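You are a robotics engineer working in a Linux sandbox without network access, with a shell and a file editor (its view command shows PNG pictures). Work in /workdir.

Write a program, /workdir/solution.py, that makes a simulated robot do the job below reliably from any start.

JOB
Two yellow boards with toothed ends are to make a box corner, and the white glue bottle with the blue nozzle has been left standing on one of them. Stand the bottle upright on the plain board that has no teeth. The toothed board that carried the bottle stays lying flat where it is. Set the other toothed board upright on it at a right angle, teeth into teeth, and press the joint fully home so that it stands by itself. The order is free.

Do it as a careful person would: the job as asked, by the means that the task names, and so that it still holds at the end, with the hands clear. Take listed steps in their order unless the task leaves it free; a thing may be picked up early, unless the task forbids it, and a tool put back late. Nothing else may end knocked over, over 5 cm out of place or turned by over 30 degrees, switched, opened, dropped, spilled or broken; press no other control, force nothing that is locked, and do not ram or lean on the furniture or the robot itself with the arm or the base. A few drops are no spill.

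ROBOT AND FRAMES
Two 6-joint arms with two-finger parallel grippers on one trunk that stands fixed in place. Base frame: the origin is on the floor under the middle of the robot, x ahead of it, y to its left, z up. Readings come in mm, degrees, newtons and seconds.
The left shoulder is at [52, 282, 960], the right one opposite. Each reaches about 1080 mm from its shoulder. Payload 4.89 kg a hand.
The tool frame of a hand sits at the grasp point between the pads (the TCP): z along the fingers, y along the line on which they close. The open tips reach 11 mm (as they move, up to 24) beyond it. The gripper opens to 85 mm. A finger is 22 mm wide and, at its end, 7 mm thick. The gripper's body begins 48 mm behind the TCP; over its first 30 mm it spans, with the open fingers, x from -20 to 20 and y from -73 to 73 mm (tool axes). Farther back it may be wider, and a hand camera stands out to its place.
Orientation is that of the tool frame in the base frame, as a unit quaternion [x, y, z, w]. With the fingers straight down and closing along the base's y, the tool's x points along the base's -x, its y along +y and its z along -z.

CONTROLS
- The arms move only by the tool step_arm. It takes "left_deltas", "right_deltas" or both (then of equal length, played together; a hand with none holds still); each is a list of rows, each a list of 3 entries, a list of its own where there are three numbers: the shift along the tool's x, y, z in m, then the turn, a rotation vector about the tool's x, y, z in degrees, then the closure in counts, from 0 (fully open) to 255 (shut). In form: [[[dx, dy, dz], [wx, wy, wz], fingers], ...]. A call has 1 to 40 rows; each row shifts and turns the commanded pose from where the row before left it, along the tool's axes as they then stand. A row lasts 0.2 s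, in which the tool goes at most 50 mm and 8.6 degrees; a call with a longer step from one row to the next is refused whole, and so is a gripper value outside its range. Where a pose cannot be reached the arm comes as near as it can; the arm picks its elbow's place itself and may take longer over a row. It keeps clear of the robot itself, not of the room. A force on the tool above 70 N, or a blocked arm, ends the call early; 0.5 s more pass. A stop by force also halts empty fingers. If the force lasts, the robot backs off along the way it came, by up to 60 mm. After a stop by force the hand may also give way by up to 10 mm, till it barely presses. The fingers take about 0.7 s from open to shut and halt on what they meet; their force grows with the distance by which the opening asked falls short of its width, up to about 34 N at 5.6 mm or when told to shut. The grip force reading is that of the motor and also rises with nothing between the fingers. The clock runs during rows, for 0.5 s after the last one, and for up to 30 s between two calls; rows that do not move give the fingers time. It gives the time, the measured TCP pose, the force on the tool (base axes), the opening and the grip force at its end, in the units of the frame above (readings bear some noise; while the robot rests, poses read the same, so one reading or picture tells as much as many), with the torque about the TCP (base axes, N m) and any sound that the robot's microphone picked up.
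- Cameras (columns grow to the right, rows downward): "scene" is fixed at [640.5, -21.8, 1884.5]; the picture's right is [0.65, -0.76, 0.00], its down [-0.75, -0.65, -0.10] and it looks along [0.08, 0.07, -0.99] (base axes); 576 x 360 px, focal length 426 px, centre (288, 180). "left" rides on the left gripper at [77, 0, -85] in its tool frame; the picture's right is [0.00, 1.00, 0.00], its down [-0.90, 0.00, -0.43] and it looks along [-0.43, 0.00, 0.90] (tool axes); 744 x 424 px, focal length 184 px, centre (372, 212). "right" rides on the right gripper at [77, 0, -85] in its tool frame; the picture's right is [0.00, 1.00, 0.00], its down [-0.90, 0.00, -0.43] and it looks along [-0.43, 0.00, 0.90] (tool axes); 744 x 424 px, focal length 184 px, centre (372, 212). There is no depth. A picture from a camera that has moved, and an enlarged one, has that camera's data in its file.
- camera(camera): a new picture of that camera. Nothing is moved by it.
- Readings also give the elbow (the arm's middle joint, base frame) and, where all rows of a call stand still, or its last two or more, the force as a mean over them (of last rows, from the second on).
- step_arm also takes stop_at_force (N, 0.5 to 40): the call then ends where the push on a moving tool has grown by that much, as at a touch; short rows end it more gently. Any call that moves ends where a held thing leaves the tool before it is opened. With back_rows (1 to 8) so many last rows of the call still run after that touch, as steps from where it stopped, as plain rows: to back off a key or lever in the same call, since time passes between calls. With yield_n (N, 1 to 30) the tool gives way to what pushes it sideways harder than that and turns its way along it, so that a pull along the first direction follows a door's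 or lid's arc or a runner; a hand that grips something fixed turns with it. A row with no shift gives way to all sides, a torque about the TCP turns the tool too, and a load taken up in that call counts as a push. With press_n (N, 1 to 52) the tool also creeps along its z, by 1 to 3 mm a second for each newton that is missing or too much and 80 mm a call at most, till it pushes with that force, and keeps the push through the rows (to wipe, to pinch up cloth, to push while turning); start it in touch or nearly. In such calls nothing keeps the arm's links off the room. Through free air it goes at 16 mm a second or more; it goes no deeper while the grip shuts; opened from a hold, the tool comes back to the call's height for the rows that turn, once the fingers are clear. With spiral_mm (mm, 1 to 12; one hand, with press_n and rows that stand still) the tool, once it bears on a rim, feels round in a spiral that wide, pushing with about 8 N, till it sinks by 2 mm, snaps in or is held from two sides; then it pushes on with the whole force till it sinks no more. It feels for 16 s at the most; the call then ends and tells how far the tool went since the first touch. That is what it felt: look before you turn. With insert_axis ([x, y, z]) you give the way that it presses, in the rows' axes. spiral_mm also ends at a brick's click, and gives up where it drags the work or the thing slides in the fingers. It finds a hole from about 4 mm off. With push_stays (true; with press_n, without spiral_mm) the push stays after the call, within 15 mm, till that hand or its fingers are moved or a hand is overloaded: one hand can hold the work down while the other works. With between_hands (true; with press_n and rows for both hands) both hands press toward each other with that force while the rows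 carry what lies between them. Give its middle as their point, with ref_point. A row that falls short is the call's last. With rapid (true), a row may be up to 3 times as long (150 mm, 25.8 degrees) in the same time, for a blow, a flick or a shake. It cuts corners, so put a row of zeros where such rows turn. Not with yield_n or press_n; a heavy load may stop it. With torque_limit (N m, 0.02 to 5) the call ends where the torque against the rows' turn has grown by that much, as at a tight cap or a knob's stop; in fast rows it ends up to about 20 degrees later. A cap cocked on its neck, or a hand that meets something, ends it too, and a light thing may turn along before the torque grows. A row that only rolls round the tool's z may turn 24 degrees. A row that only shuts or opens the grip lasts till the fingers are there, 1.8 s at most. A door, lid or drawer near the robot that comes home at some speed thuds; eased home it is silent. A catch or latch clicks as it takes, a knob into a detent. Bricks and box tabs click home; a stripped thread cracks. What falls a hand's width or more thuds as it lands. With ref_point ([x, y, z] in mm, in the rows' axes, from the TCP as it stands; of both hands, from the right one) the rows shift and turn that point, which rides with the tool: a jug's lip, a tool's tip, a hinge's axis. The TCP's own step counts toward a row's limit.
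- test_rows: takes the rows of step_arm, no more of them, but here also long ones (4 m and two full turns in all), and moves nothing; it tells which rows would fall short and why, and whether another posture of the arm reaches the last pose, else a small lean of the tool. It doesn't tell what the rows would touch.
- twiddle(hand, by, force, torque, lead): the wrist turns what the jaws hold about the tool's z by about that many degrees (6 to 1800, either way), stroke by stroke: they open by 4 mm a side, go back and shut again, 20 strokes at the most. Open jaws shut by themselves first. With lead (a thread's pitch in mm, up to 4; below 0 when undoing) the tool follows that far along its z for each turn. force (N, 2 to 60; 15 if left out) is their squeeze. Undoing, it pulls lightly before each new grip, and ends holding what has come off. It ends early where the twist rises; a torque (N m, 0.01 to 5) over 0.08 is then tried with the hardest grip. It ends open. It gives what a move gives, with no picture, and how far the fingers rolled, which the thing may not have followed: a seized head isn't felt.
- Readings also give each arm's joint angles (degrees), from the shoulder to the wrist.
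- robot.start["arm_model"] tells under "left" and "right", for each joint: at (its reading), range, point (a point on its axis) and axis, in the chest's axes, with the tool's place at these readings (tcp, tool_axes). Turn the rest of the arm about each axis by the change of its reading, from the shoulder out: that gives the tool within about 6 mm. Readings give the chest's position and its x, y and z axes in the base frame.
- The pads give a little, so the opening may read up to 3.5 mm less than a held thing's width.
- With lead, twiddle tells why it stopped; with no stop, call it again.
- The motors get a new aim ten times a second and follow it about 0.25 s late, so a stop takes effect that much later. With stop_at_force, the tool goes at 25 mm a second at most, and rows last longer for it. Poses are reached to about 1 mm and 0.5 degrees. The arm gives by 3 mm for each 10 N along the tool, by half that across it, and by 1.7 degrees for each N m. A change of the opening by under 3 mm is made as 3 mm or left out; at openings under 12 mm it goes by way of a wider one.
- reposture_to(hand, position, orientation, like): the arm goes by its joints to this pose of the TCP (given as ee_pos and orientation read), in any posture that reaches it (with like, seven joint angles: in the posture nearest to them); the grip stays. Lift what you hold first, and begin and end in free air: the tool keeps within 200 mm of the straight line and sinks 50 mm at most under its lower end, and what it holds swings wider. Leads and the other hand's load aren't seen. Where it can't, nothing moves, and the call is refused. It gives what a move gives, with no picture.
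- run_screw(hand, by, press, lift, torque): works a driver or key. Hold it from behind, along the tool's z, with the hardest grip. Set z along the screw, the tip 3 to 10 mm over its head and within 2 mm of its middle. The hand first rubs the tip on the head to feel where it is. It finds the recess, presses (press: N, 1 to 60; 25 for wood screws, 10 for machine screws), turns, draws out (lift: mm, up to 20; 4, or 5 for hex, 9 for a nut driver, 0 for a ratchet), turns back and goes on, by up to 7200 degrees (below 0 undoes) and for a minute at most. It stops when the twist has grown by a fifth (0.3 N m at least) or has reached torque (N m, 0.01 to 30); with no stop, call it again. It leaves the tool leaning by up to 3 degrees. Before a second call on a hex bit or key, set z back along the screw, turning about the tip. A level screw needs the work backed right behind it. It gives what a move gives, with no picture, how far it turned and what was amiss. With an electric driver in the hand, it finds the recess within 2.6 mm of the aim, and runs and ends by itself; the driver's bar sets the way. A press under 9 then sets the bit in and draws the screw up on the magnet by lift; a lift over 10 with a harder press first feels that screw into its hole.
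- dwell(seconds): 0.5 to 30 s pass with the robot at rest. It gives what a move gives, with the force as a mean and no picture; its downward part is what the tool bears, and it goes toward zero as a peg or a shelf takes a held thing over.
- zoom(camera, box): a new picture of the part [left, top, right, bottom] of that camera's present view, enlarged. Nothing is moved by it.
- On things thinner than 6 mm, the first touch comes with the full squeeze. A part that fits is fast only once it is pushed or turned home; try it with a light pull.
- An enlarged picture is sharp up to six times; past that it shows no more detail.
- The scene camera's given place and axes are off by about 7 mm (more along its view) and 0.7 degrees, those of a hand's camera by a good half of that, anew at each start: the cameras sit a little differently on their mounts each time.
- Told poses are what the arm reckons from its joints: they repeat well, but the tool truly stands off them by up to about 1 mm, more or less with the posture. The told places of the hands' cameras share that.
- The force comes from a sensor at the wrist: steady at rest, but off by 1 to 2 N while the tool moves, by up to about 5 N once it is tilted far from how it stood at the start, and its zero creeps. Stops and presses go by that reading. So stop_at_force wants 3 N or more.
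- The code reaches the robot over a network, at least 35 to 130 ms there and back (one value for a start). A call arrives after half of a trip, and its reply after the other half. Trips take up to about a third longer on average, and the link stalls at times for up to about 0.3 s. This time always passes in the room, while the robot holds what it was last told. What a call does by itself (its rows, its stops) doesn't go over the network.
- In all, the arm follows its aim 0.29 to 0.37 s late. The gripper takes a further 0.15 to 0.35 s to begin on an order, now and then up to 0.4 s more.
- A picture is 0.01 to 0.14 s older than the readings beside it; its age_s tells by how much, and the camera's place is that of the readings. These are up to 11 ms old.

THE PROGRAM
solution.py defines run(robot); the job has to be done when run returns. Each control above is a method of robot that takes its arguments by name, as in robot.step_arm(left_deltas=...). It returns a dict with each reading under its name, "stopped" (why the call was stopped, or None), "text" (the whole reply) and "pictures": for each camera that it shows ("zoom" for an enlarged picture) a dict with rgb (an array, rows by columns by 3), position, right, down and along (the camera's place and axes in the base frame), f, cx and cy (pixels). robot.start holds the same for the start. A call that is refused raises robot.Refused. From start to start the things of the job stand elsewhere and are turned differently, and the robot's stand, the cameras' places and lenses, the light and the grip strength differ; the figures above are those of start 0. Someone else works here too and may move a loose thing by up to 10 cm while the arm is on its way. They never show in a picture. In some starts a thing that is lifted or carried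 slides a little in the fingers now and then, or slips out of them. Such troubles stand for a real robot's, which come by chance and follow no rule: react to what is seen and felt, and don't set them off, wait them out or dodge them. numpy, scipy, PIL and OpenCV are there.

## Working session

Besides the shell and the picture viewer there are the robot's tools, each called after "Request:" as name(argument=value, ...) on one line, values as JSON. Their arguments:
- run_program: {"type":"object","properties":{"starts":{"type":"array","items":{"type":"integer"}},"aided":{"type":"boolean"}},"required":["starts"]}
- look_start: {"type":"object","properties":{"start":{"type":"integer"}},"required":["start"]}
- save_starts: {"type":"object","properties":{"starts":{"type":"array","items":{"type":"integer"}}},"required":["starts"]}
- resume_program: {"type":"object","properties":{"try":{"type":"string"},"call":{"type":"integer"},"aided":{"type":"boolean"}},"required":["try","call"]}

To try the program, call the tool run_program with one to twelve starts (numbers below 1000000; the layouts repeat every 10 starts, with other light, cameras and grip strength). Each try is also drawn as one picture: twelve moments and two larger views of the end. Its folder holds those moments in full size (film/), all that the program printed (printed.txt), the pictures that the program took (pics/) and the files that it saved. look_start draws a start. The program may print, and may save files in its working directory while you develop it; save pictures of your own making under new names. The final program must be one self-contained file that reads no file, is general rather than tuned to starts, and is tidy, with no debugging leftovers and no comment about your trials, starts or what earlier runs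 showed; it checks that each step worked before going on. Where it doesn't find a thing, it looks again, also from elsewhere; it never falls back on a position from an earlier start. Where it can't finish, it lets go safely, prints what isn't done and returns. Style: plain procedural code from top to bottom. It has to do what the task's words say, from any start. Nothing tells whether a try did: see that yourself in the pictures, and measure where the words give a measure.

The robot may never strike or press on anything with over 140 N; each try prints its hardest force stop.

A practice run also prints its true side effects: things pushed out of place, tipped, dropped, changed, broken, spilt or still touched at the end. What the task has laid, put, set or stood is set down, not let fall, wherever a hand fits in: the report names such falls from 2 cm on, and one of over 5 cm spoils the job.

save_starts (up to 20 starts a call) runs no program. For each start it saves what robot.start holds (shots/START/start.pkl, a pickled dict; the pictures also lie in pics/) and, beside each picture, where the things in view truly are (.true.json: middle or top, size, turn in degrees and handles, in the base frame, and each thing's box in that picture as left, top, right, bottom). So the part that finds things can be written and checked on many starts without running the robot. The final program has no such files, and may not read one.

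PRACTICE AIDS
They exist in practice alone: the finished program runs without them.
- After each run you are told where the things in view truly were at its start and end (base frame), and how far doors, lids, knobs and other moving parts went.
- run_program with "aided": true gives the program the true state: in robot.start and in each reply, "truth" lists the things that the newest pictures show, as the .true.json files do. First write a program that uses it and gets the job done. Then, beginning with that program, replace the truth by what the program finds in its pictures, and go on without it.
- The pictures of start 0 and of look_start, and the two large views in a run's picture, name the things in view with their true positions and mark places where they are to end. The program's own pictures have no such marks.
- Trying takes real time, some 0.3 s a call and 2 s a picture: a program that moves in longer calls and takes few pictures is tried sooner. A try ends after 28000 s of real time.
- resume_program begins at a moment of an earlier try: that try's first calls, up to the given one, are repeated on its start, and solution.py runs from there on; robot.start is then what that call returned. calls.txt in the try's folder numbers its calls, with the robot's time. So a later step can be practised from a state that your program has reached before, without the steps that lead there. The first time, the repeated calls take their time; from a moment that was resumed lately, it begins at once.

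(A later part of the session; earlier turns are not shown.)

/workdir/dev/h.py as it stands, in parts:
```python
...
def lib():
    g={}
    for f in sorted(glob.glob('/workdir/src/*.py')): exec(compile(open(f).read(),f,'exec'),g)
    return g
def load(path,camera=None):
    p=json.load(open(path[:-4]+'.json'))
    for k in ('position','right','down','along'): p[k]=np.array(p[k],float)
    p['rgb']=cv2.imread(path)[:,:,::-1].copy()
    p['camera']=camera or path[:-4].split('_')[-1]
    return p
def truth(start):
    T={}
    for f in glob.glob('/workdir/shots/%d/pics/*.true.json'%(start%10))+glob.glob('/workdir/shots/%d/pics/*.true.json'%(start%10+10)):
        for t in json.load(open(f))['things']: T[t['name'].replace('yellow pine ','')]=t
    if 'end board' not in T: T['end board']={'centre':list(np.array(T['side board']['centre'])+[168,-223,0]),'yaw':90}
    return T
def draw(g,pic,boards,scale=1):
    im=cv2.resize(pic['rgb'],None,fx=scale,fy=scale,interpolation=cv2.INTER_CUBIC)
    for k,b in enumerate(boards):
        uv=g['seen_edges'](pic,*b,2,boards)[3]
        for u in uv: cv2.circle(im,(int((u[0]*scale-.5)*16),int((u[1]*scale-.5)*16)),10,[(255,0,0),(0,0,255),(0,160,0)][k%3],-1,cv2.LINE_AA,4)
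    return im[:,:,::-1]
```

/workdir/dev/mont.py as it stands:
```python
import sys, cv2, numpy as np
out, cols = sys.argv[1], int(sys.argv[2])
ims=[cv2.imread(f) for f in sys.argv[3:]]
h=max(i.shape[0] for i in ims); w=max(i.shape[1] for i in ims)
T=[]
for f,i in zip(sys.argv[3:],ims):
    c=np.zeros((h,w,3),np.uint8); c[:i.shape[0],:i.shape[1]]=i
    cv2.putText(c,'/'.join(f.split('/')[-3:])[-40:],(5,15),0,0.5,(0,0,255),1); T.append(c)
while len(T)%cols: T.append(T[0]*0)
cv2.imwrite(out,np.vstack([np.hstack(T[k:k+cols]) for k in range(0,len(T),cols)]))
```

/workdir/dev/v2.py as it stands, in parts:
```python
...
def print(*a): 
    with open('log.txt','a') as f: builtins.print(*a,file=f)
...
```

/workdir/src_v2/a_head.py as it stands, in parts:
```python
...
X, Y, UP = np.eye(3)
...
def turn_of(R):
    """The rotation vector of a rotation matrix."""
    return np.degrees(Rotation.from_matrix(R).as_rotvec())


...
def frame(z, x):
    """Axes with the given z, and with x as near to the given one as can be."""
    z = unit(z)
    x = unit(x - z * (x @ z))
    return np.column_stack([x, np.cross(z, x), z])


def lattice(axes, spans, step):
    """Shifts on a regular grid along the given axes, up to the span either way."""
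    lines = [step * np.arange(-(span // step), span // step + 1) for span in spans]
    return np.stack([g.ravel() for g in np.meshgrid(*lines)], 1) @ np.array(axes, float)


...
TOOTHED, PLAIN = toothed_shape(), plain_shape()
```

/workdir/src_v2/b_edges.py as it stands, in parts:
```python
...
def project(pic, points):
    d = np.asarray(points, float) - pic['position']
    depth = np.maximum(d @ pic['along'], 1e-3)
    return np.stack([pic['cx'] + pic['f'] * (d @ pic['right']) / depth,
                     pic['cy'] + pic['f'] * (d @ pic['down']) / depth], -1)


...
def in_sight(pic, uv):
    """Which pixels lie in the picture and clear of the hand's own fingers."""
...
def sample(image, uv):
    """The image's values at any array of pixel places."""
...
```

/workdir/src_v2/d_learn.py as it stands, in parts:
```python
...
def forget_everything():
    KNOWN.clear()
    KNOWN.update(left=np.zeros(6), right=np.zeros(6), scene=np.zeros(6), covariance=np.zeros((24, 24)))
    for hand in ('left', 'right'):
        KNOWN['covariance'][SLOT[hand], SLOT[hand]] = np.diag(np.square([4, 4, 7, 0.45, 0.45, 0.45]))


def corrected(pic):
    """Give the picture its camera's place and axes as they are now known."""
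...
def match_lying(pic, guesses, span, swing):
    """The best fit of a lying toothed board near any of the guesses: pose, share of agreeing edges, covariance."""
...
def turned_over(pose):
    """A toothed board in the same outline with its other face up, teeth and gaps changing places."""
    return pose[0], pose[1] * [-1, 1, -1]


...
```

View /tmp/a.png

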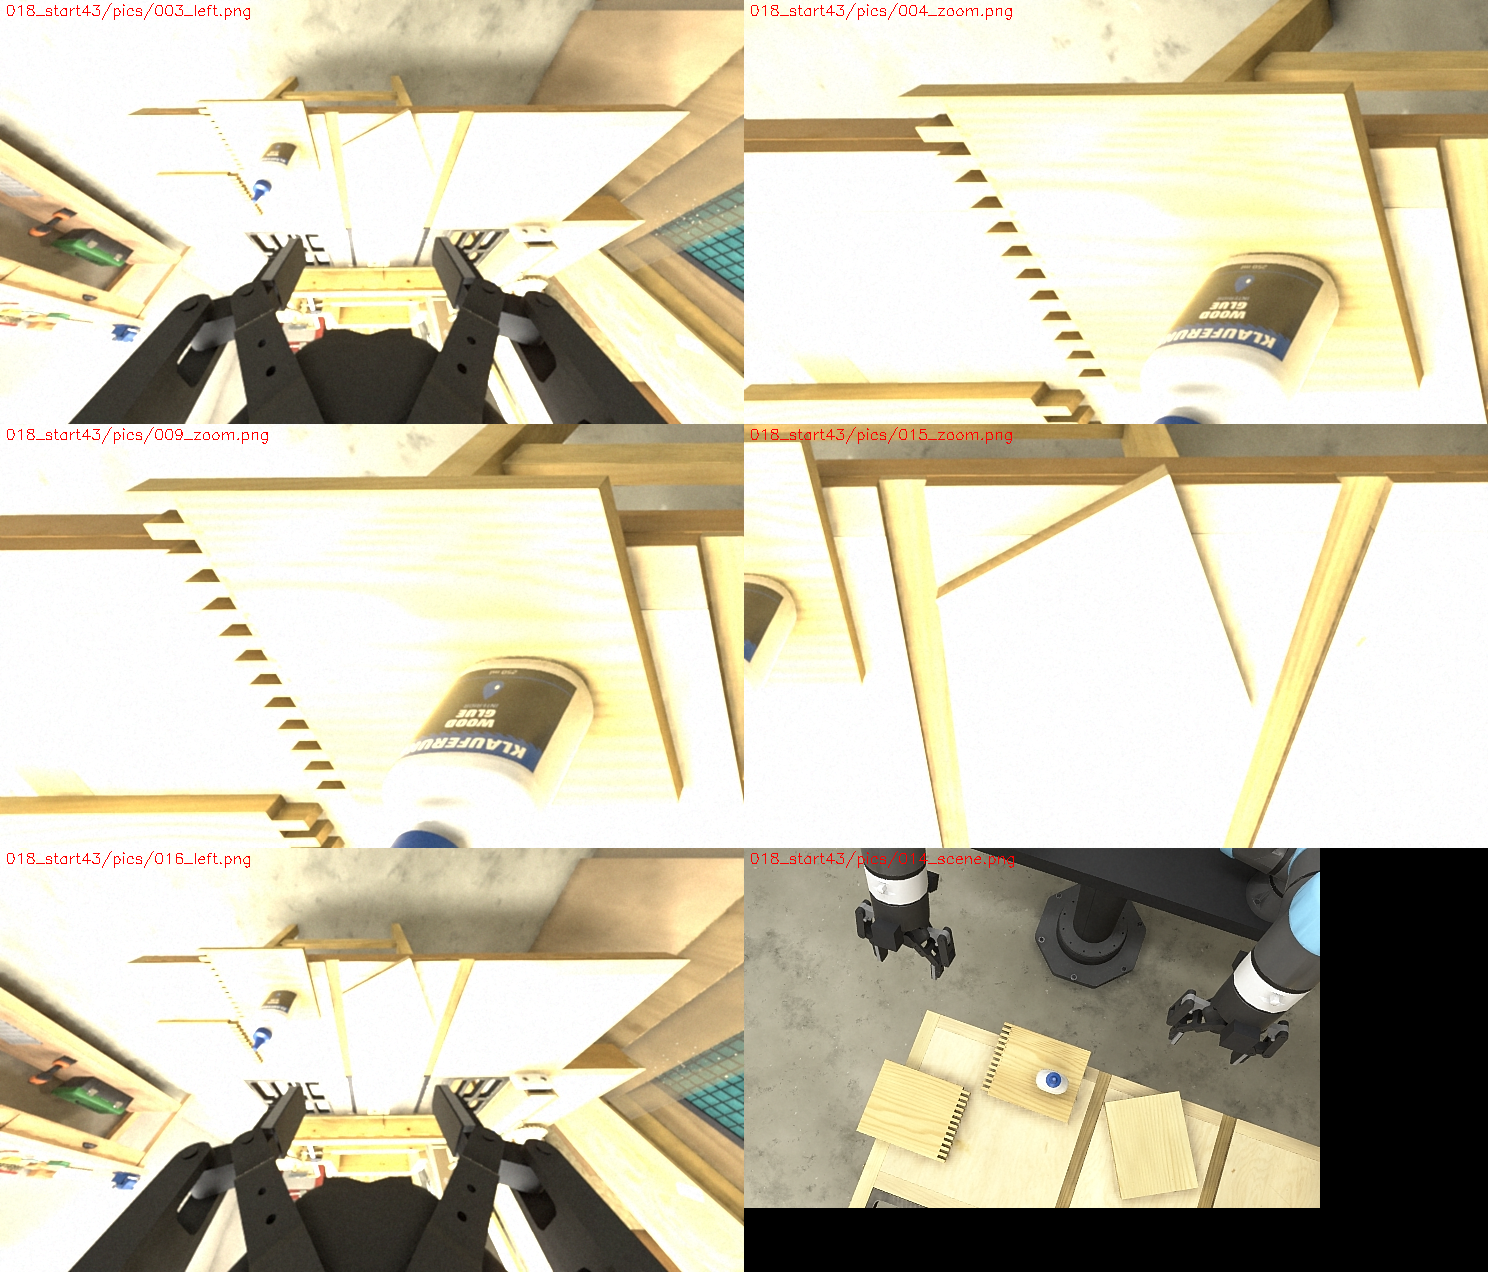

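```bash
cd /workdir/dev && cat > t17.py <<'E'
from h import *
g=lib(); g['note']=lambda *a:None; globals().update({k:v for k,v in g.items() if not k.startswith('__')})
forget_everything()
seen=set()
for run in sorted(glob.glob('/workdir/runs/01[4-9]_*'),key=lambda r:int(r.split('start')[1])):
    s=int(run.split('start')[1])
    if s in seen: continue
    seen.add(s); T=truth(s); out=[]
    for cam,name in (('left','uncut blank'),('right','end board'),('scene','uncut blank')):
        F=sorted(glob.glob(run+'/pics/*_%s.png'%cam)); f=F[1] if cam!='scene' else F[0]
        pic=load(f); c=np.array(T[name]['centre'],float); c[2]=889
        v=sample(pic['rgb'].astype(np.float32),project(pic,c+lattice([X,Y],[50,50],5))).mean(0)
        out.append(v.round())
    print(s,*out)
E
python3 t17.py; cd ..; R=runs/018_start43/pics; python3 dev/mont.py /tmp/a.png 2 $R/000_left.png $R/000_right.png $R/007_right.png $R/018_left.png $R/026_left.png $R/031_zoom.png
```

```text
20 [253. 241. 179.] [255. 255. 193.] [254. 247. 182.]
21 [251. 252. 200.] [250. 249. 188.] [220. 213. 157.]
22 [145. 134. 100.] [237. 214. 143.] [193. 181. 134.]
23 [225. 218. 156.] [233. 214. 141.] [221. 201. 137.]
24 [208. 205. 148.] [248. 228. 152.] [228. 215. 152.]
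25 [235. 221. 164.] [253. 237. 163.] [240. 228. 167.]
26 [217. 206. 152.] [246. 234. 163.] [253. 242. 175.]
27 [239. 227. 176.] [243. 236. 175.] [225. 206. 153.]
28 [247. 244. 194.] [253. 245. 182.] [254. 254. 199.]
29 [212. 204. 155.] [254. 251. 184.] [241. 230. 169.]
30 [242. 215. 146.] [254. 215. 131.] [243. 218. 148.]
31 [254. 254. 211.] [243. 232. 169.] [239. 229. 176.]
32 [204. 204. 149.] [231. 213. 145.] [190. 191. 141.]
33 [245. 248. 208.] [250. 240. 186.] [250. 243. 194.]
34 [234. 211. 148.] [235. 212. 138.] [226. 214. 152.]
35 [230. 209. 154.] [241. 230. 157.] [239. 230. 175.]
36 [247. 246. 193.] [254. 254. 196.] [254. 253. 193.]
37 [196. 176. 126.] [238. 214. 147.] [199. 184. 132.]
38 [249. 236. 176.] [254. 246. 173.] [233. 216. 154.]
39 [197. 177. 130.] [220. 195. 130.] [150. 138. 105.]
40 [245. 225. 163.] [245. 222. 148.] [234. 217. 158.]
41 [255. 245. 182.] [222. 226. 172.] [235. 224. 168.]
42 [254. 253. 190.] [255. 245. 174.] [204. 201. 149.]
43 [254. 254. 254.] [254. 242. 171.] [246. 231. 171.]
44 [205. 192. 136.] [247. 232. 156.] [231. 216. 149.]
45 [219. 208. 155.] [239. 214. 146.] [229. 221. 166.]
46 [253. 230. 154.] [233. 215. 142.] [215. 213. 157.]
47 [231. 216. 156.] [254. 240. 163.] [217. 201. 145.]
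48 [253. 247. 182.] [255. 244. 169.] [244. 228. 165.]
49 [232. 209. 153.] [214. 198. 139.] [207. 201. 152.]
50 [233. 214. 156.] [221. 211. 149.] [215. 204. 148.]
51 [254. 254. 225.] [255. 255. 200.] [252. 249. 191.]
52 [214. 193. 141.] [242. 219. 148.] [197. 186. 136.]
53 [251. 239. 176.] [223. 207. 139.] [209. 192. 138.]
54 [245. 225. 160.] [254. 254. 193.] [234. 211. 149.]
```

View /tmp/a.png

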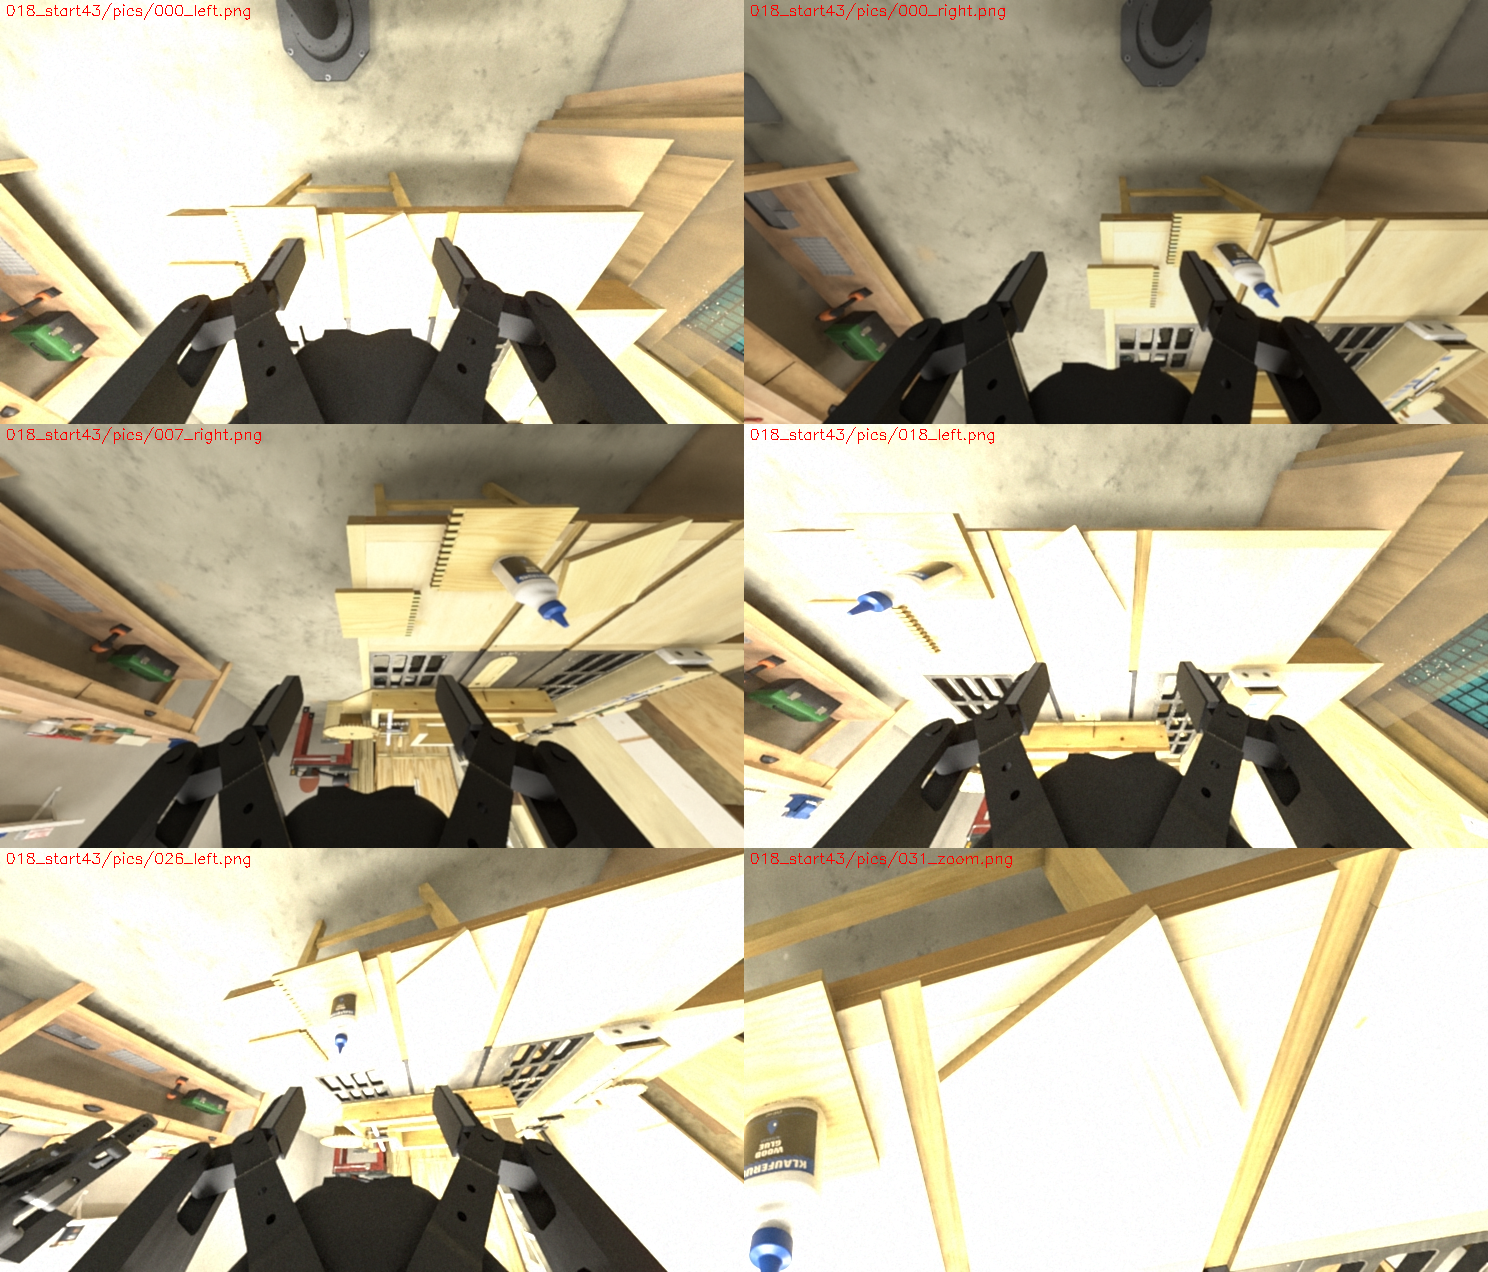

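Request:
save_starts(starts=[100,101,102,103,104,105,106,107,108,109,110,111,112,113,114,115,116,117,118,119])

```text
shots/100: start.pkl, pics/000_scene.true.json, pics/000_right.true.json, pics/000_left.true.json
shots/101: start.pkl, pics/000_scene.true.json, pics/000_right.true.json, pics/000_left.true.json
shots/102: start.pkl, pics/000_scene.true.json, pics/000_right.true.json, pics/000_left.true.json
shots/103: start.pkl, pics/000_scene.true.json, pics/000_right.true.json, pics/000_left.true.json
shots/104: start.pkl, pics/000_scene.true.json, pics/000_right.true.json, pics/000_left.true.json
shots/105: start.pkl, pics/000_scene.true.json, pics/000_right.true.json, pics/000_left.true.json
shots/106: start.pkl, pics/000_scene.true.json, pics/000_right.true.json, pics/000_left.true.json
shots/107: start.pkl, pics/000_scene.true.json, pics/000_right.true.json, pics/000_left.true.json
shots/108: start.pkl, pics/000_scene.true.json, pics/000_right.true.json, pics/000_left.true.json
shots/109: start.pkl, pics/000_scene.true.json, pics/000_right.true.json, pics/000_left.true.json
shots/110: start.pkl, pics/000_scene.true.json, pics/000_right.true.json, pics/000_left.true.json
shots/111: start.pkl, pics/000_scene.true.json, pics/000_right.true.json, pics/000_left.true.json
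shots/112: start.pkl, pics/000_scene.true.json, pics/000_right.true.json, pics/000_left.true.json
shots/113: start.pkl, pics/000_scene.true.json, pics/000_right.true.json, pics/000_left.true.json
shots/114: start.pkl, pics/000_scene.true.json, pics/000_right.true.json, pics/000_left.true.json
shots/115: start.pkl, pics/000_scene.true.json, pics/000_right.true.json, pics/000_left.true.json
shots/116: start.pkl, pics/000_scene.true.json, pics/000_right.true.json, pics/000_left.true.json
shots/117: start.pkl, pics/000_scene.true.json, pics/000_right.true.json, pics/000_left.true.json
shots/118: start.pkl, pics/000_scene.true.json, pics/000_right.true.json, pics/000_left.true.json
shots/119: start.pkl, pics/000_scene.true.json, pics/000_right.true.json, pics/000_left.true.json
```

```bash
cd /workdir; ls shots | wc -l
```

```text
40
```

Request:
save_starts(starts=[120,121,122,123,124,125,126,127,128,129,130,131,132,133,134,135,136,137,138,139])

```text
shots/120: start.pkl, pics/000_scene.true.json, pics/000_right.true.json, pics/000_left.true.json
shots/121: start.pkl, pics/000_scene.true.json, pics/000_right.true.json, pics/000_left.true.json
shots/122: start.pkl, pics/000_scene.true.json, pics/000_right.true.json, pics/000_left.true.json
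shots/123: start.pkl, pics/000_scene.true.json, pics/000_right.true.json, pics/000_left.true.json
shots/124: start.pkl, pics/000_scene.true.json, pics/000_right.true.json, pics/000_left.true.json
shots/125: start.pkl, pics/000_scene.true.json, pics/000_right.true.json, pics/000_left.true.json
shots/126: start.pkl, pics/000_scene.true.json, pics/000_right.true.json, pics/000_left.true.json
shots/127: start.pkl, pics/000_scene.true.json, pics/000_right.true.json, pics/000_left.true.json
shots/128: start.pkl, pics/000_scene.true.json, pics/000_right.true.json, pics/000_left.true.json
shots/129: start.pkl, pics/000_scene.true.json, pics/000_right.true.json, pics/000_left.true.json
shots/130: start.pkl, pics/000_scene.true.json, pics/000_right.true.json, pics/000_left.true.json
shots/131: start.pkl, pics/000_scene.true.json, pics/000_right.true.json, pics/000_left.true.json
shots/132: start.pkl, pics/000_scene.true.json, pics/000_right.true.json, pics/000_left.true.json
shots/133: start.pkl, pics/000_scene.true.json, pics/000_right.true.json, pics/000_left.true.json
shots/134: start.pkl, pics/000_scene.true.json, pics/000_right.true.json, pics/000_left.true.json
shots/135: start.pkl, pics/000_scene.true.json, pics/000_right.true.json, pics/000_left.true.json
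shots/136: start.pkl, pics/000_scene.true.json, pics/000_right.true.json, pics/000_left.true.json
shots/137: start.pkl, pics/000_scene.true.json, pics/000_right.true.json, pics/000_left.true.json
shots/138: start.pkl, pics/000_scene.true.json, pics/000_right.true.json, pics/000_left.true.json
shots/139: start.pkl, pics/000_scene.true.json, pics/000_right.true.json, pics/000_left.true.json
```

Request:
save_starts(starts=[140,141,142,143,144,145,146,147,148,149,150,151,152,153,154,155,156,157,158,159])

```text
shots/140: start.pkl, pics/000_scene.true.json, pics/000_right.true.json, pics/000_left.true.json
shots/141: start.pkl, pics/000_scene.true.json, pics/000_right.true.json, pics/000_left.true.json
shots/142: start.pkl, pics/000_scene.true.json, pics/000_right.true.json, pics/000_left.true.json
shots/143: start.pkl, pics/000_scene.true.json, pics/000_right.true.json, pics/000_left.true.json
shots/144: start.pkl, pics/000_scene.true.json, pics/000_right.true.json, pics/000_left.true.json
shots/145: start.pkl, pics/000_scene.true.json, pics/000_right.true.json, pics/000_left.true.json
shots/146: start.pkl, pics/000_scene.true.json, pics/000_right.true.json, pics/000_left.true.json
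shots/147: start.pkl, pics/000_scene.true.json, pics/000_right.true.json, pics/000_left.true.json
shots/148: start.pkl, pics/000_scene.true.json, pics/000_right.true.json, pics/000_left.true.json
shots/149: start.pkl, pics/000_scene.true.json, pics/000_right.true.json, pics/000_left.true.json
shots/150: start.pkl, pics/000_scene.true.json, pics/000_right.true.json, pics/000_left.true.json
shots/151: start.pkl, pics/000_scene.true.json, pics/000_right.true.json, pics/000_left.true.json
shots/152: start.pkl, pics/000_scene.true.json, pics/000_right.true.json, pics/000_left.true.json
shots/153: start.pkl, pics/000_scene.true.json, pics/000_right.true.json, pics/000_left.true.json
shots/154: start.pkl, pics/000_scene.true.json, pics/000_right.true.json, pics/000_left.true.json
shots/155: start.pkl, pics/000_scene.true.json, pics/000_right.true.json, pics/000_left.true.json
shots/156: start.pkl, pics/000_scene.true.json, pics/000_right.true.json, pics/000_left.true.json
shots/157: start.pkl, pics/000_scene.true.json, pics/000_right.true.json, pics/000_left.true.json
shots/158: start.pkl, pics/000_scene.true.json, pics/000_right.true.json, pics/000_left.true.json
shots/159: start.pkl, pics/000_scene.true.json, pics/000_right.true.json, pics/000_left.true.json
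```

Request:
save_starts(starts=[160,161,162,163,164,165,166,167,168,169,170,171,172,173,174,175,176,177,178,179])

```text
shots/160: start.pkl, pics/000_scene.true.json, pics/000_right.true.json, pics/000_left.true.json
shots/161: start.pkl, pics/000_scene.true.json, pics/000_right.true.json, pics/000_left.true.json
shots/162: start.pkl, pics/000_scene.true.json, pics/000_right.true.json, pics/000_left.true.json
shots/163: start.pkl, pics/000_scene.true.json, pics/000_right.true.json, pics/000_left.true.json
shots/164: start.pkl, pics/000_scene.true.json, pics/000_right.true.json, pics/000_left.true.json
shots/165: start.pkl, pics/000_scene.true.json, pics/000_right.true.json, pics/000_left.true.json
shots/166: start.pkl, pics/000_scene.true.json, pics/000_right.true.json, pics/000_left.true.json
shots/167: start.pkl, pics/000_scene.true.json, pics/000_right.true.json, pics/000_left.true.json
shots/168: start.pkl, pics/000_scene.true.json, pics/000_right.true.json, pics/000_left.true.json
shots/169: start.pkl, pics/000_scene.true.json, pics/000_right.true.json, pics/000_left.true.json
shots/170: start.pkl, pics/000_scene.true.json, pics/000_right.true.json, pics/000_left.true.json
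shots/171: start.pkl, pics/000_scene.true.json, pics/000_right.true.json, pics/000_left.true.json
shots/172: start.pkl, pics/000_scene.true.json, pics/000_right.true.json, pics/000_left.true.json
shots/173: start.pkl, pics/000_scene.true.json, pics/000_right.true.json, pics/000_left.true.json
shots/174: start.pkl, pics/000_scene.true.json, pics/000_right.true.json, pics/000_left.true.json
shots/175: start.pkl, pics/000_scene.true.json, pics/000_right.true.json, pics/000_left.true.json
shots/176: start.pkl, pics/000_scene.true.json, pics/000_right.true.json, pics/000_left.true.json
shots/177: start.pkl, pics/000_scene.true.json, pics/000_right.true.json, pics/000_left.true.json
shots/178: start.pkl, pics/000_scene.true.json, pics/000_right.true.json, pics/000_left.true.json
shots/179: start.pkl, pics/000_scene.true.json, pics/000_right.true.json, pics/000_left.true.json
```

Request:
save_starts(starts=[180,181,182,183,184,185,186,187,188,189,190,191,192,193,194,195,196,197,198,199])

```text
shots/180: start.pkl, pics/000_scene.true.json, pics/000_right.true.json, pics/000_left.true.json
shots/181: start.pkl, pics/000_scene.true.json, pics/000_right.true.json, pics/000_left.true.json
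shots/182: start.pkl, pics/000_scene.true.json, pics/000_right.true.json, pics/000_left.true.json
shots/183: start.pkl, pics/000_scene.true.json, pics/000_right.true.json, pics/000_left.true.json
shots/184: start.pkl, pics/000_scene.true.json, pics/000_right.true.json, pics/000_left.true.json
shots/185: start.pkl, pics/000_scene.true.json, pics/000_right.true.json, pics/000_left.true.json
shots/186: start.pkl, pics/000_scene.true.json, pics/000_right.true.json, pics/000_left.true.json
shots/187: start.pkl, pics/000_scene.true.json, pics/000_right.true.json, pics/000_left.true.json
shots/188: start.pkl, pics/000_scene.true.json, pics/000_right.true.json, pics/000_left.true.json
shots/189: start.pkl, pics/000_scene.true.json, pics/000_right.true.json, pics/000_left.true.json
shots/190: start.pkl, pics/000_scene.true.json, pics/000_right.true.json, pics/000_left.true.json
shots/191: start.pkl, pics/000_scene.true.json, pics/000_right.true.json, pics/000_left.true.json
shots/192: start.pkl, pics/000_scene.true.json, pics/000_right.true.json, pics/000_left.true.json
shots/193: start.pkl, pics/000_scene.true.json, pics/000_right.true.json, pics/000_left.true.json
shots/194: start.pkl, pics/000_scene.true.json, pics/000_right.true.json, pics/000_left.true.json
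shots/195: start.pkl, pics/000_scene.true.json, pics/000_right.true.json, pics/000_left.true.json
shots/196: start.pkl, pics/000_scene.true.json, pics/000_right.true.json, pics/000_left.true.json
shots/197: start.pkl, pics/000_scene.true.json, pics/000_right.true.json, pics/000_left.true.json
shots/198: start.pkl, pics/000_scene.true.json, pics/000_right.true.json, pics/000_left.true.json
shots/199: start.pkl, pics/000_scene.true.json, pics/000_right.true.json, pics/000_left.true.json
```

```bash
cd /workdir/dev && cat > t18.py <<'E'
from h import *
g=lib(); g['note']=lambda *a:None; globals().update({k:v for k,v in g.items() if not k.startswith('__')})
D={}
for d in glob.glob('/workdir/shots/*'): D[int(d.split('/')[-1])]=d
for d in glob.glob('/workdir/runs/01[4-9]_*'): D.setdefault(int(d.split('start')[1]),d)
rows=[]
for s,d in sorted(D.items()):
    r=[s]
    for cam in ('left','right','scene'):
        pic=load(d+'/pics/000_%s.png'%cam); im=pic['rgb'].astype(np.float32)
        pts=np.array([500,0,0.])+lattice([X,Y],[200,300],20)
        uv=project(pic,pts); uv=uv[in_sight(pic,uv)]
        v=np.median(sample(im,uv),0)
        grey=im.mean(2); lap=np.abs(grey-cv2.medianBlur(grey,3))
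        gx=np.abs(np.diff(np.log(grey+20),axis=1))
        r+=[v[1],v[0]/v[2],np.percentile(gx,99.7),np.mean(lap[(grey>60)&(grey<200)])]
    rows.append(r)
rows=np.array(rows); np.save('/tmp/cams.npy',rows)
for c,cam in enumerate(('left','right','scene')):
    for k,name in enumerate(('green','r/b','sharp','grain')):
        v=rows[:,1+4*c+k]; o=np.argsort(v)
        print(cam,name,'median %.2f'%np.median(v),'low',[(int(rows[i,0]),round(float(v[i]),2)) for i in o[:4]],'high',[(int(rows[i,0]),round(float(v[i]),2)) for i in o[::-1][:7]])
E
python3 t18.py
```

```text
left green median 137.41 low [(22, 92.38), (151, 103.39), (14, 104.47), (195, 104.7)] high [(43, 242.42), (157, 199.73), (146, 189.57), (6, 186.52), (101, 178.16), (168, 177.96), (164, 176.03)]
left r/b median 1.20 low [(128, 1.0), (33, 1.01), (112, 1.02), (16, 1.04)] high [(135, 1.41), (46, 1.39), (181, 1.39), (142, 1.37), (30, 1.37), (121, 1.36), (127, 1.35)]
left sharp median 0.67 low [(19, 0.39), (175, 0.39), (152, 0.42), (7, 0.42)] high [(134, 1.66), (106, 1.5), (14, 1.44), (101, 1.43), (30, 1.38), (35, 1.3), (142, 1.3)]
left grain median 1.15 low [(22, 0.45), (19, 0.46), (126, 0.47), (10, 0.48)] high [(101, 2.27), (8, 2.05), (105, 1.96), (110, 1.95), (131, 1.94), (193, 1.85), (30, 1.82)]
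right green median 134.38 low [(104, 101.5), (14, 106.56), (53, 107.19), (135, 107.94)] high [(198, 186.26), (196, 179.97), (177, 175.69), (146, 175.67), (19, 172.0), (21, 171.82), (120, 170.25)]
right r/b median 1.20 low [(12, 1.04), (120, 1.05), (108, 1.06), (178, 1.06)] high [(30, 1.49), (4, 1.44), (127, 1.39), (5, 1.37), (154, 1.36), (188, 1.34), (185, 1.33)]
right sharp median 0.65 low [(159, 0.37), (21, 0.37), (22, 0.41), (174, 0.41)] high [(24, 1.62), (17, 1.51), (27, 1.48), (103, 1.45), (149, 1.42), (49, 1.31), (153, 1.3)]
right grain median 1.19 low [(21, 0.44), (152, 0.46), (48, 0.46), (42, 0.49)] high [(49, 2.26), (114, 2.19), (161, 2.09), (25, 2.08), (198, 2.07), (24, 2.06), (153, 1.99)]
scene green median 146.14 low [(14, 102.19), (164, 106.98), (193, 109.07), (158, 109.56)] high [(198, 253.74), (121, 241.08), (187, 239.98), (114, 236.02), (166, 232.84), (16, 230.29), (26, 230.08)]
scene r/b median 1.28 low [(112, 1.0), (164, 1.01), (149, 1.04), (32, 1.06)] high [(30, 1.75), (23, 1.74), (7, 1.7), (175, 1.7), (189, 1.69), (53, 1.69), (180, 1.67)]
scene sharp median 0.82 low [(173, 0.48), (45, 0.49), (16, 0.5), (176, 0.51)] high [(24, 1.98), (44, 1.97), (171, 1.83), (2, 1.81), (145, 1.67), (151, 1.64), (147, 1.56)]
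scene grain median 2.12 low [(108, 1.11), (106, 1.13), (139, 1.15), (169, 1.21)] high [(24, 3.77), (44, 3.72), (165, 3.67), (127, 3.56), (171, 3.5), (120, 3.43), (2, 3.39)]
```

```bash
cd /workdir/dev && cat > t19.py <<'E'
from h import *
g=lib(); g['note']=lambda *a:None; globals().update({k:v for k,v in g.items() if not k.startswith('__')})
forget_everything()
R='/workdir/runs/018_start43/pics/'
true=(np.array([697,-103,879.5]),frame(UP,-X))
ims=[]
for n in ('004','009'):
    pic=corrected(load(R+n+'_zoom.png','left'))
    for guess in (true,turned_over(true)):
        pose,share,_=match_lying(pic,[guess],16,1.5)
        print(n,pose[0],turn_of(pose[1]@guess[1].T),share)
        ims.append(draw(g,pic,[(TOOTHED,pose)],1.25))
cv2.imwrite('/tmp/a.png',np.vstack([np.hstack(ims[:2]),np.hstack(ims[2:])]))
E
python3 t19.py
```

```text
004 [ 698.65 -110.43  875.17] [-0.65 -0.51  0.1 ] 0.6945996275605214
004 [ 698.62 -110.53  875.52] [-0.83 -0.43  0.08] 0.6272401433691757
009 [ 698.73 -110.39  875.04] [-0.58 -0.61  0.12] 0.6070763500931099
009 [ 698.18 -110.4   876.35] [-0.98 -0.15  0.03] 0.568100358422939
```

View /tmp/a.png

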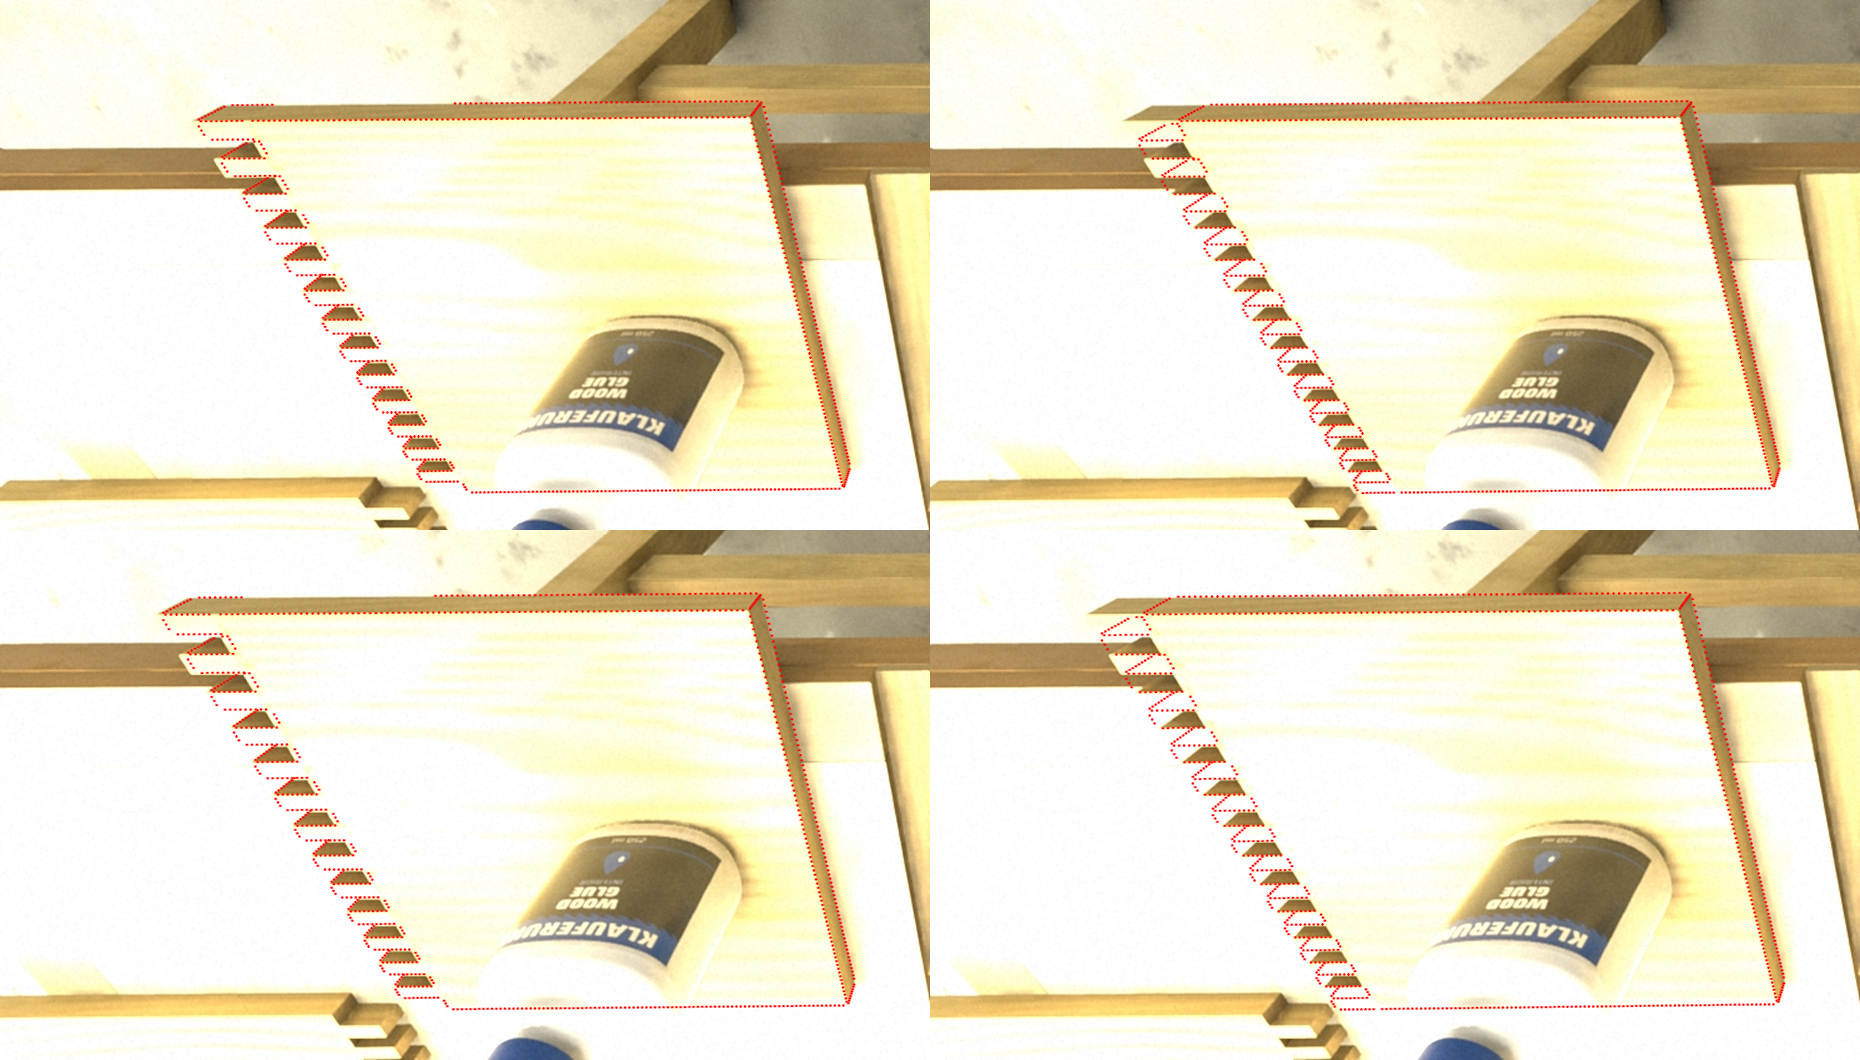

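```bash
cd /workdir/dev && cat > t20.py <<'E'
from h import *
good=[];bad=[]
for run in sorted(glob.glob('/workdir/runs/01[5-9]_*')):
    s=int(run.split('start')[1]); c=np.array(truth(s)['uncut blank']['centre'])
    for l in open(run+'/log.txt'):
        if ' plain ' in l:
            v=[float(x) for x in re.findall(r'-?\d+\.?\d*',l)]
            e=np.hypot(v[4]-c[0],v[5]-c[1])
            (good if e<25 else bad).append((v[-1],s,l.split()[2],round(e),v[0]))
print('good',sorted(g for g in good if g[1]!=43)[:14]); print('bad',sorted((b for b in bad if b[1]!=43),reverse=True)[:10], len(bad), len(good))
for h in ('left','right'): print(h,'err',np.percentile([g[3] for g in good if g[2]==h],[50,90,100]),'share',np.percentile([g[0] for g in good if g[2]==h],[0,10,50]))
E
python3 t20.py; cd ..; grep -h "shares" runs/01[78]_*/log.txt | awk '{$1="";print}' | python3 -c "
import sys,re
d=[]
for l in sys.stdin:
    v=sorted([float(x) for x in re.findall(r'\d+\.\d+',l)],reverse=True)
    if len(v)>1: d.append((round(v[0]-v[1],2),v[0]))
print(sorted(d)[:20],len(d))"
```

```text
good [(0.45, 37, 'right', 19, 43.6), (0.47, 28, 'right', 12, 36.1), (0.49, 37, 'right', 13, 43.6), (0.51, 35, 'left', 21, 8.5), (0.62, 31, 'left', 7, 51.6), (0.63, 23, 'left', 3, 50.7), (0.63, 26, 'left', 6, 9.1), (0.66, 50, 'right', 11, 43.0), (0.67, 23, 'right', 10, 38.8), (0.67, 26, 'left', 2, 139.5), (0.67, 26, 'left', 6, 8.1), (0.67, 28, 'left', 3, 50.7), (0.67, 46, 'right', 5, 39.7), (0.68, 26, 'left', 5, 8.1)]
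bad [(0.5, 37, 'right', 361, 43.6), (0.5, 28, 'right', 267, 36.1), (0.47, 28, 'right', 487, 36.1), (0.44, 35, 'left', 159, 8.5), (0.39, 37, 'right', 618, 43.6), (0.38, 36, 'left', 425, 7.9), (0.2, 26, 'left', 173, 9.1), (0.19, 26, 'left', 173, 8.1)] 32 148
left err [ 2.  6. 21.] share [0.15 0.58 0.88]
right err [ 5. 13. 19.] share [0.45 0.67 0.84]
[(0.0, 0.95), (0.0, 0.99), (0.0, 0.99), (0.0, 0.99), (0.0, 0.99), (0.0, 0.99), (0.0, 0.99), (0.0, 1.0), (0.0, 1.0), (0.0, 1.0), (0.0, 1.0), (0.0, 1.0), (0.0, 1.0), (0.0, 1.0), (0.0, 1.0), (0.01, 0.79), (0.01, 1.0), (0.01, 1.0), (0.01, 1.0), (0.03, 0.61)] 220
```

```bash
cd /workdir && grep -h -A1 "shares" runs/018_start44/log.txt runs/018_start50/log.txt | grep -v "^--" | cut -c1-200
```

```text
   3.5    shares [0.86, 0.47]
   3.5 search left flat 0.49 [642.0, -148.0, 880.48] 0.86 [645.2, -153.64, 875.71] -90.2 1.0
   6.0    shares [0.98, 0.47, 0.88, 0.52]
   6.0 search right loose 0.62 [818.0, -192.0, 877.68] 0.98 [819.21, -190.53, 874.86] 90.01 1.0
   6.0    shares [0.85, 0.75]
   6.0 sight left flat 0.85 [643.73, -156.53, 877.55] est [643.52, -156.78, 877.81] -90.21 1.0 mount [0.02, -0.0, 0.05, 0.24, -0.29, -0.32]
  14.4    shares [0.97, 0.75]
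  14.4 sight left flat 0.97 [648.77, -155.25, 880.48] est [647.01, -154.91, 876.47] -90.13 1.0 mount [1.84, 0.72, 3.44, 0.22, -0.27, -0.39]
  17.9    shares [0.8, 0.64]
  17.9 sight left flat 0.8 [647.48, -156.1, 877.44] est [646.5, -154.28, 878.44] -90.04 1.0 mount [2.34, 1.06, 1.32, 0.19, -0.22, -0.47]
  43.9    shares [0.95, 0.79]
  43.9 sight left flat 0.95 [646.33, -153.72, 879.38] est [646.43, -154.14, 878.73] -90.0 1.0 mount [2.64, 0.49, 1.17, 0.13, -0.24, -0.51]
  47.3    shares [0.76, 0.64]
  47.3 sight left flat 0.76 [646.72, -153.97, 878.46] est [646.58, -154.25, 878.59] -89.99 1.0 mount [2.52, 0.37, 1.28, 0.13, -0.22, -0.52]
  79.0    shares [0.98, 0.84]
  79.0 sight left flat 0.98 [646.83, -154.17, 878.68] est [646.5, -154.11, 878.58] -90.0 1.0 mount [2.61, 0.28, 1.2, 0.1, -0.23, -0.5]
  82.4    shares [0.72, 0.57]
  82.4 sight left flat 0.72 [646.71, -154.58, 878.38] est [646.5, -154.12, 878.63] -90.0 1.0 mount [2.58, 0.34, 1.12, 0.11, -0.22, -0.5]
 117.8    shares [0.94, 0.86]
 117.8 sight right loose 0.94 [818.92, -192.12, 874.49] est [818.61, -192.26, 874.13] 90.02 1.0 mount [0.03, 0.03, -0.02, 0.11, -0.16, -0.19]
 121.7    shares [0.98, 0.85]
 121.7 sight left flat 0.98 [646.14, -153.81, 878.67] est [646.36, -153.99, 878.65] -90.02 1.0 mount [2.71, 0.32, 1.05, 0.1, -0.23, -0.48]
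 124.4    shares [0.92, 0.75]
 124.4 sight left flat 0.92 [646.58, -154.76, 878.9] est [646.4, -154.04, 878.74] -90.0 1.0 mount [2.66, 0.06, 0.92, 0.07, -0.22, -0.5]
 128.0    shares [1.0, 1.0]
 128.0 sight right loose 1.0 [820.82, -188.74, 875.38] est [817.58, -188.8, 874.16] 90.16 1.0 mount [2.32, -0.86, -0.57, 0.08, -0.0, -0.28]
 131.8    shares [0.98, 0.85]
 131.8 sight right loose 0.98 [817.93, -189.46, 875.62] est [816.31, -188.83, 876.75] 90.12 1.0 mount [3.25, -0.14, -3.15, 0.04, -0.11, -0.29]
 136.2    shares [0.95, 0.9]
 136.2 sight right loose 0.95 [817.31, -187.39, 877.68] est [815.81, -188.64, 878.35] 89.97 1.0 mount [4.03, 0.7, -4.64, 0.04, -0.22, -0.2]
 145.1    shares [0.91]
 145.1 leftview [-1.39, -2.92, 0.38] 0.91
   3.5    shares [0.82, 0.75]
   3.5 search left flat 0.54 [686.0, -98.0, 880.48] 0.82 [695.22, -100.99, 879.19] -90.05 1.0
   6.3    shares [1.0, 0.46, 0.88, 0.45]
   6.3 search right loose 0.53 [860.0, -146.0, 877.98] 1.0 [865.94, -143.43, 870.13] 90.19 1.0
   6.3    shares [0.84, 0.73]
   6.3 sight left flat 0.84 [692.77, -100.84, 878.07] est [692.3, -100.69, 877.69] -90.05 1.0 mount [-0.0, 0.05, 0.07, 0.42, 0.03, 0.03]
  15.4    shares [0.97, 0.75]
  15.4 sight left flat 0.97 [693.37, -106.1, 882.22] est [695.49, -102.74, 879.74] -90.1 1.0 mount [-1.5, 3.04, 1.43, 0.33, -0.06, 0.04]
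  19.0    shares [0.81, 0.63]
  19.0 sight left flat 0.81 [695.81, -102.3, 879.47] est [695.94, -103.05, 879.22] -90.05 1.0 mount [-1.96, 2.71, 1.94, 0.32, -0.03, 0.0]
  57.0    shares [0.95, 0.83]
  57.0 sight right loose 0.95 [866.16, -142.64, 870.54] est [866.39, -142.75, 870.93] 90.22 1.0 mount [0.02, -0.01, -0.13, -0.11, 0.06, 0.07]
  61.0    shares [0.91, 0.79]
  61.0 sight left flat 0.91 [695.99, -103.33, 880.66] est [695.92, -103.08, 879.77] -89.98 1.0 mount [-1.83, 2.29, 1.65, 0.31, -0.02, -0.09]
  63.6    shares [0.89, 0.72]
  63.6 sight left flat 0.89 [696.45, -103.63, 879.81] est [696.02, -103.15, 879.76] -89.97 1.0 mount [-2.07, 1.98, 1.61, 0.27, 0.0, -0.1]
  67.3    shares [0.99, 0.99]
  67.3 sight right loose 0.99 [869.81, -143.55, 873.26] est [869.47, -140.65, 870.85] 90.29 1.0 mount [1.23, 1.22, 2.62, -0.18, 0.16, 0.04]
  71.2    shares [0.98, 0.83]
  71.2 sight right loose 0.98 [870.49, -141.85, 872.56] est [867.47, -140.67, 875.45] 90.13 1.0 mount [2.8, 2.8, -2.07, -0.22, -0.01, 0.12]
  75.6    shares [0.98, 0.93]
  75.6 sight right loose 0.98 [868.61, -137.56, 876.64] est [866.48, -139.98, 878.07] 89.98 1.0 mount [4.13, 4.4, -4.48, -0.2, -0.13, 0.23]
  84.8    shares [0.86]
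  84.8 leftview [-2.11, -0.1, 1.26] 0.86
```

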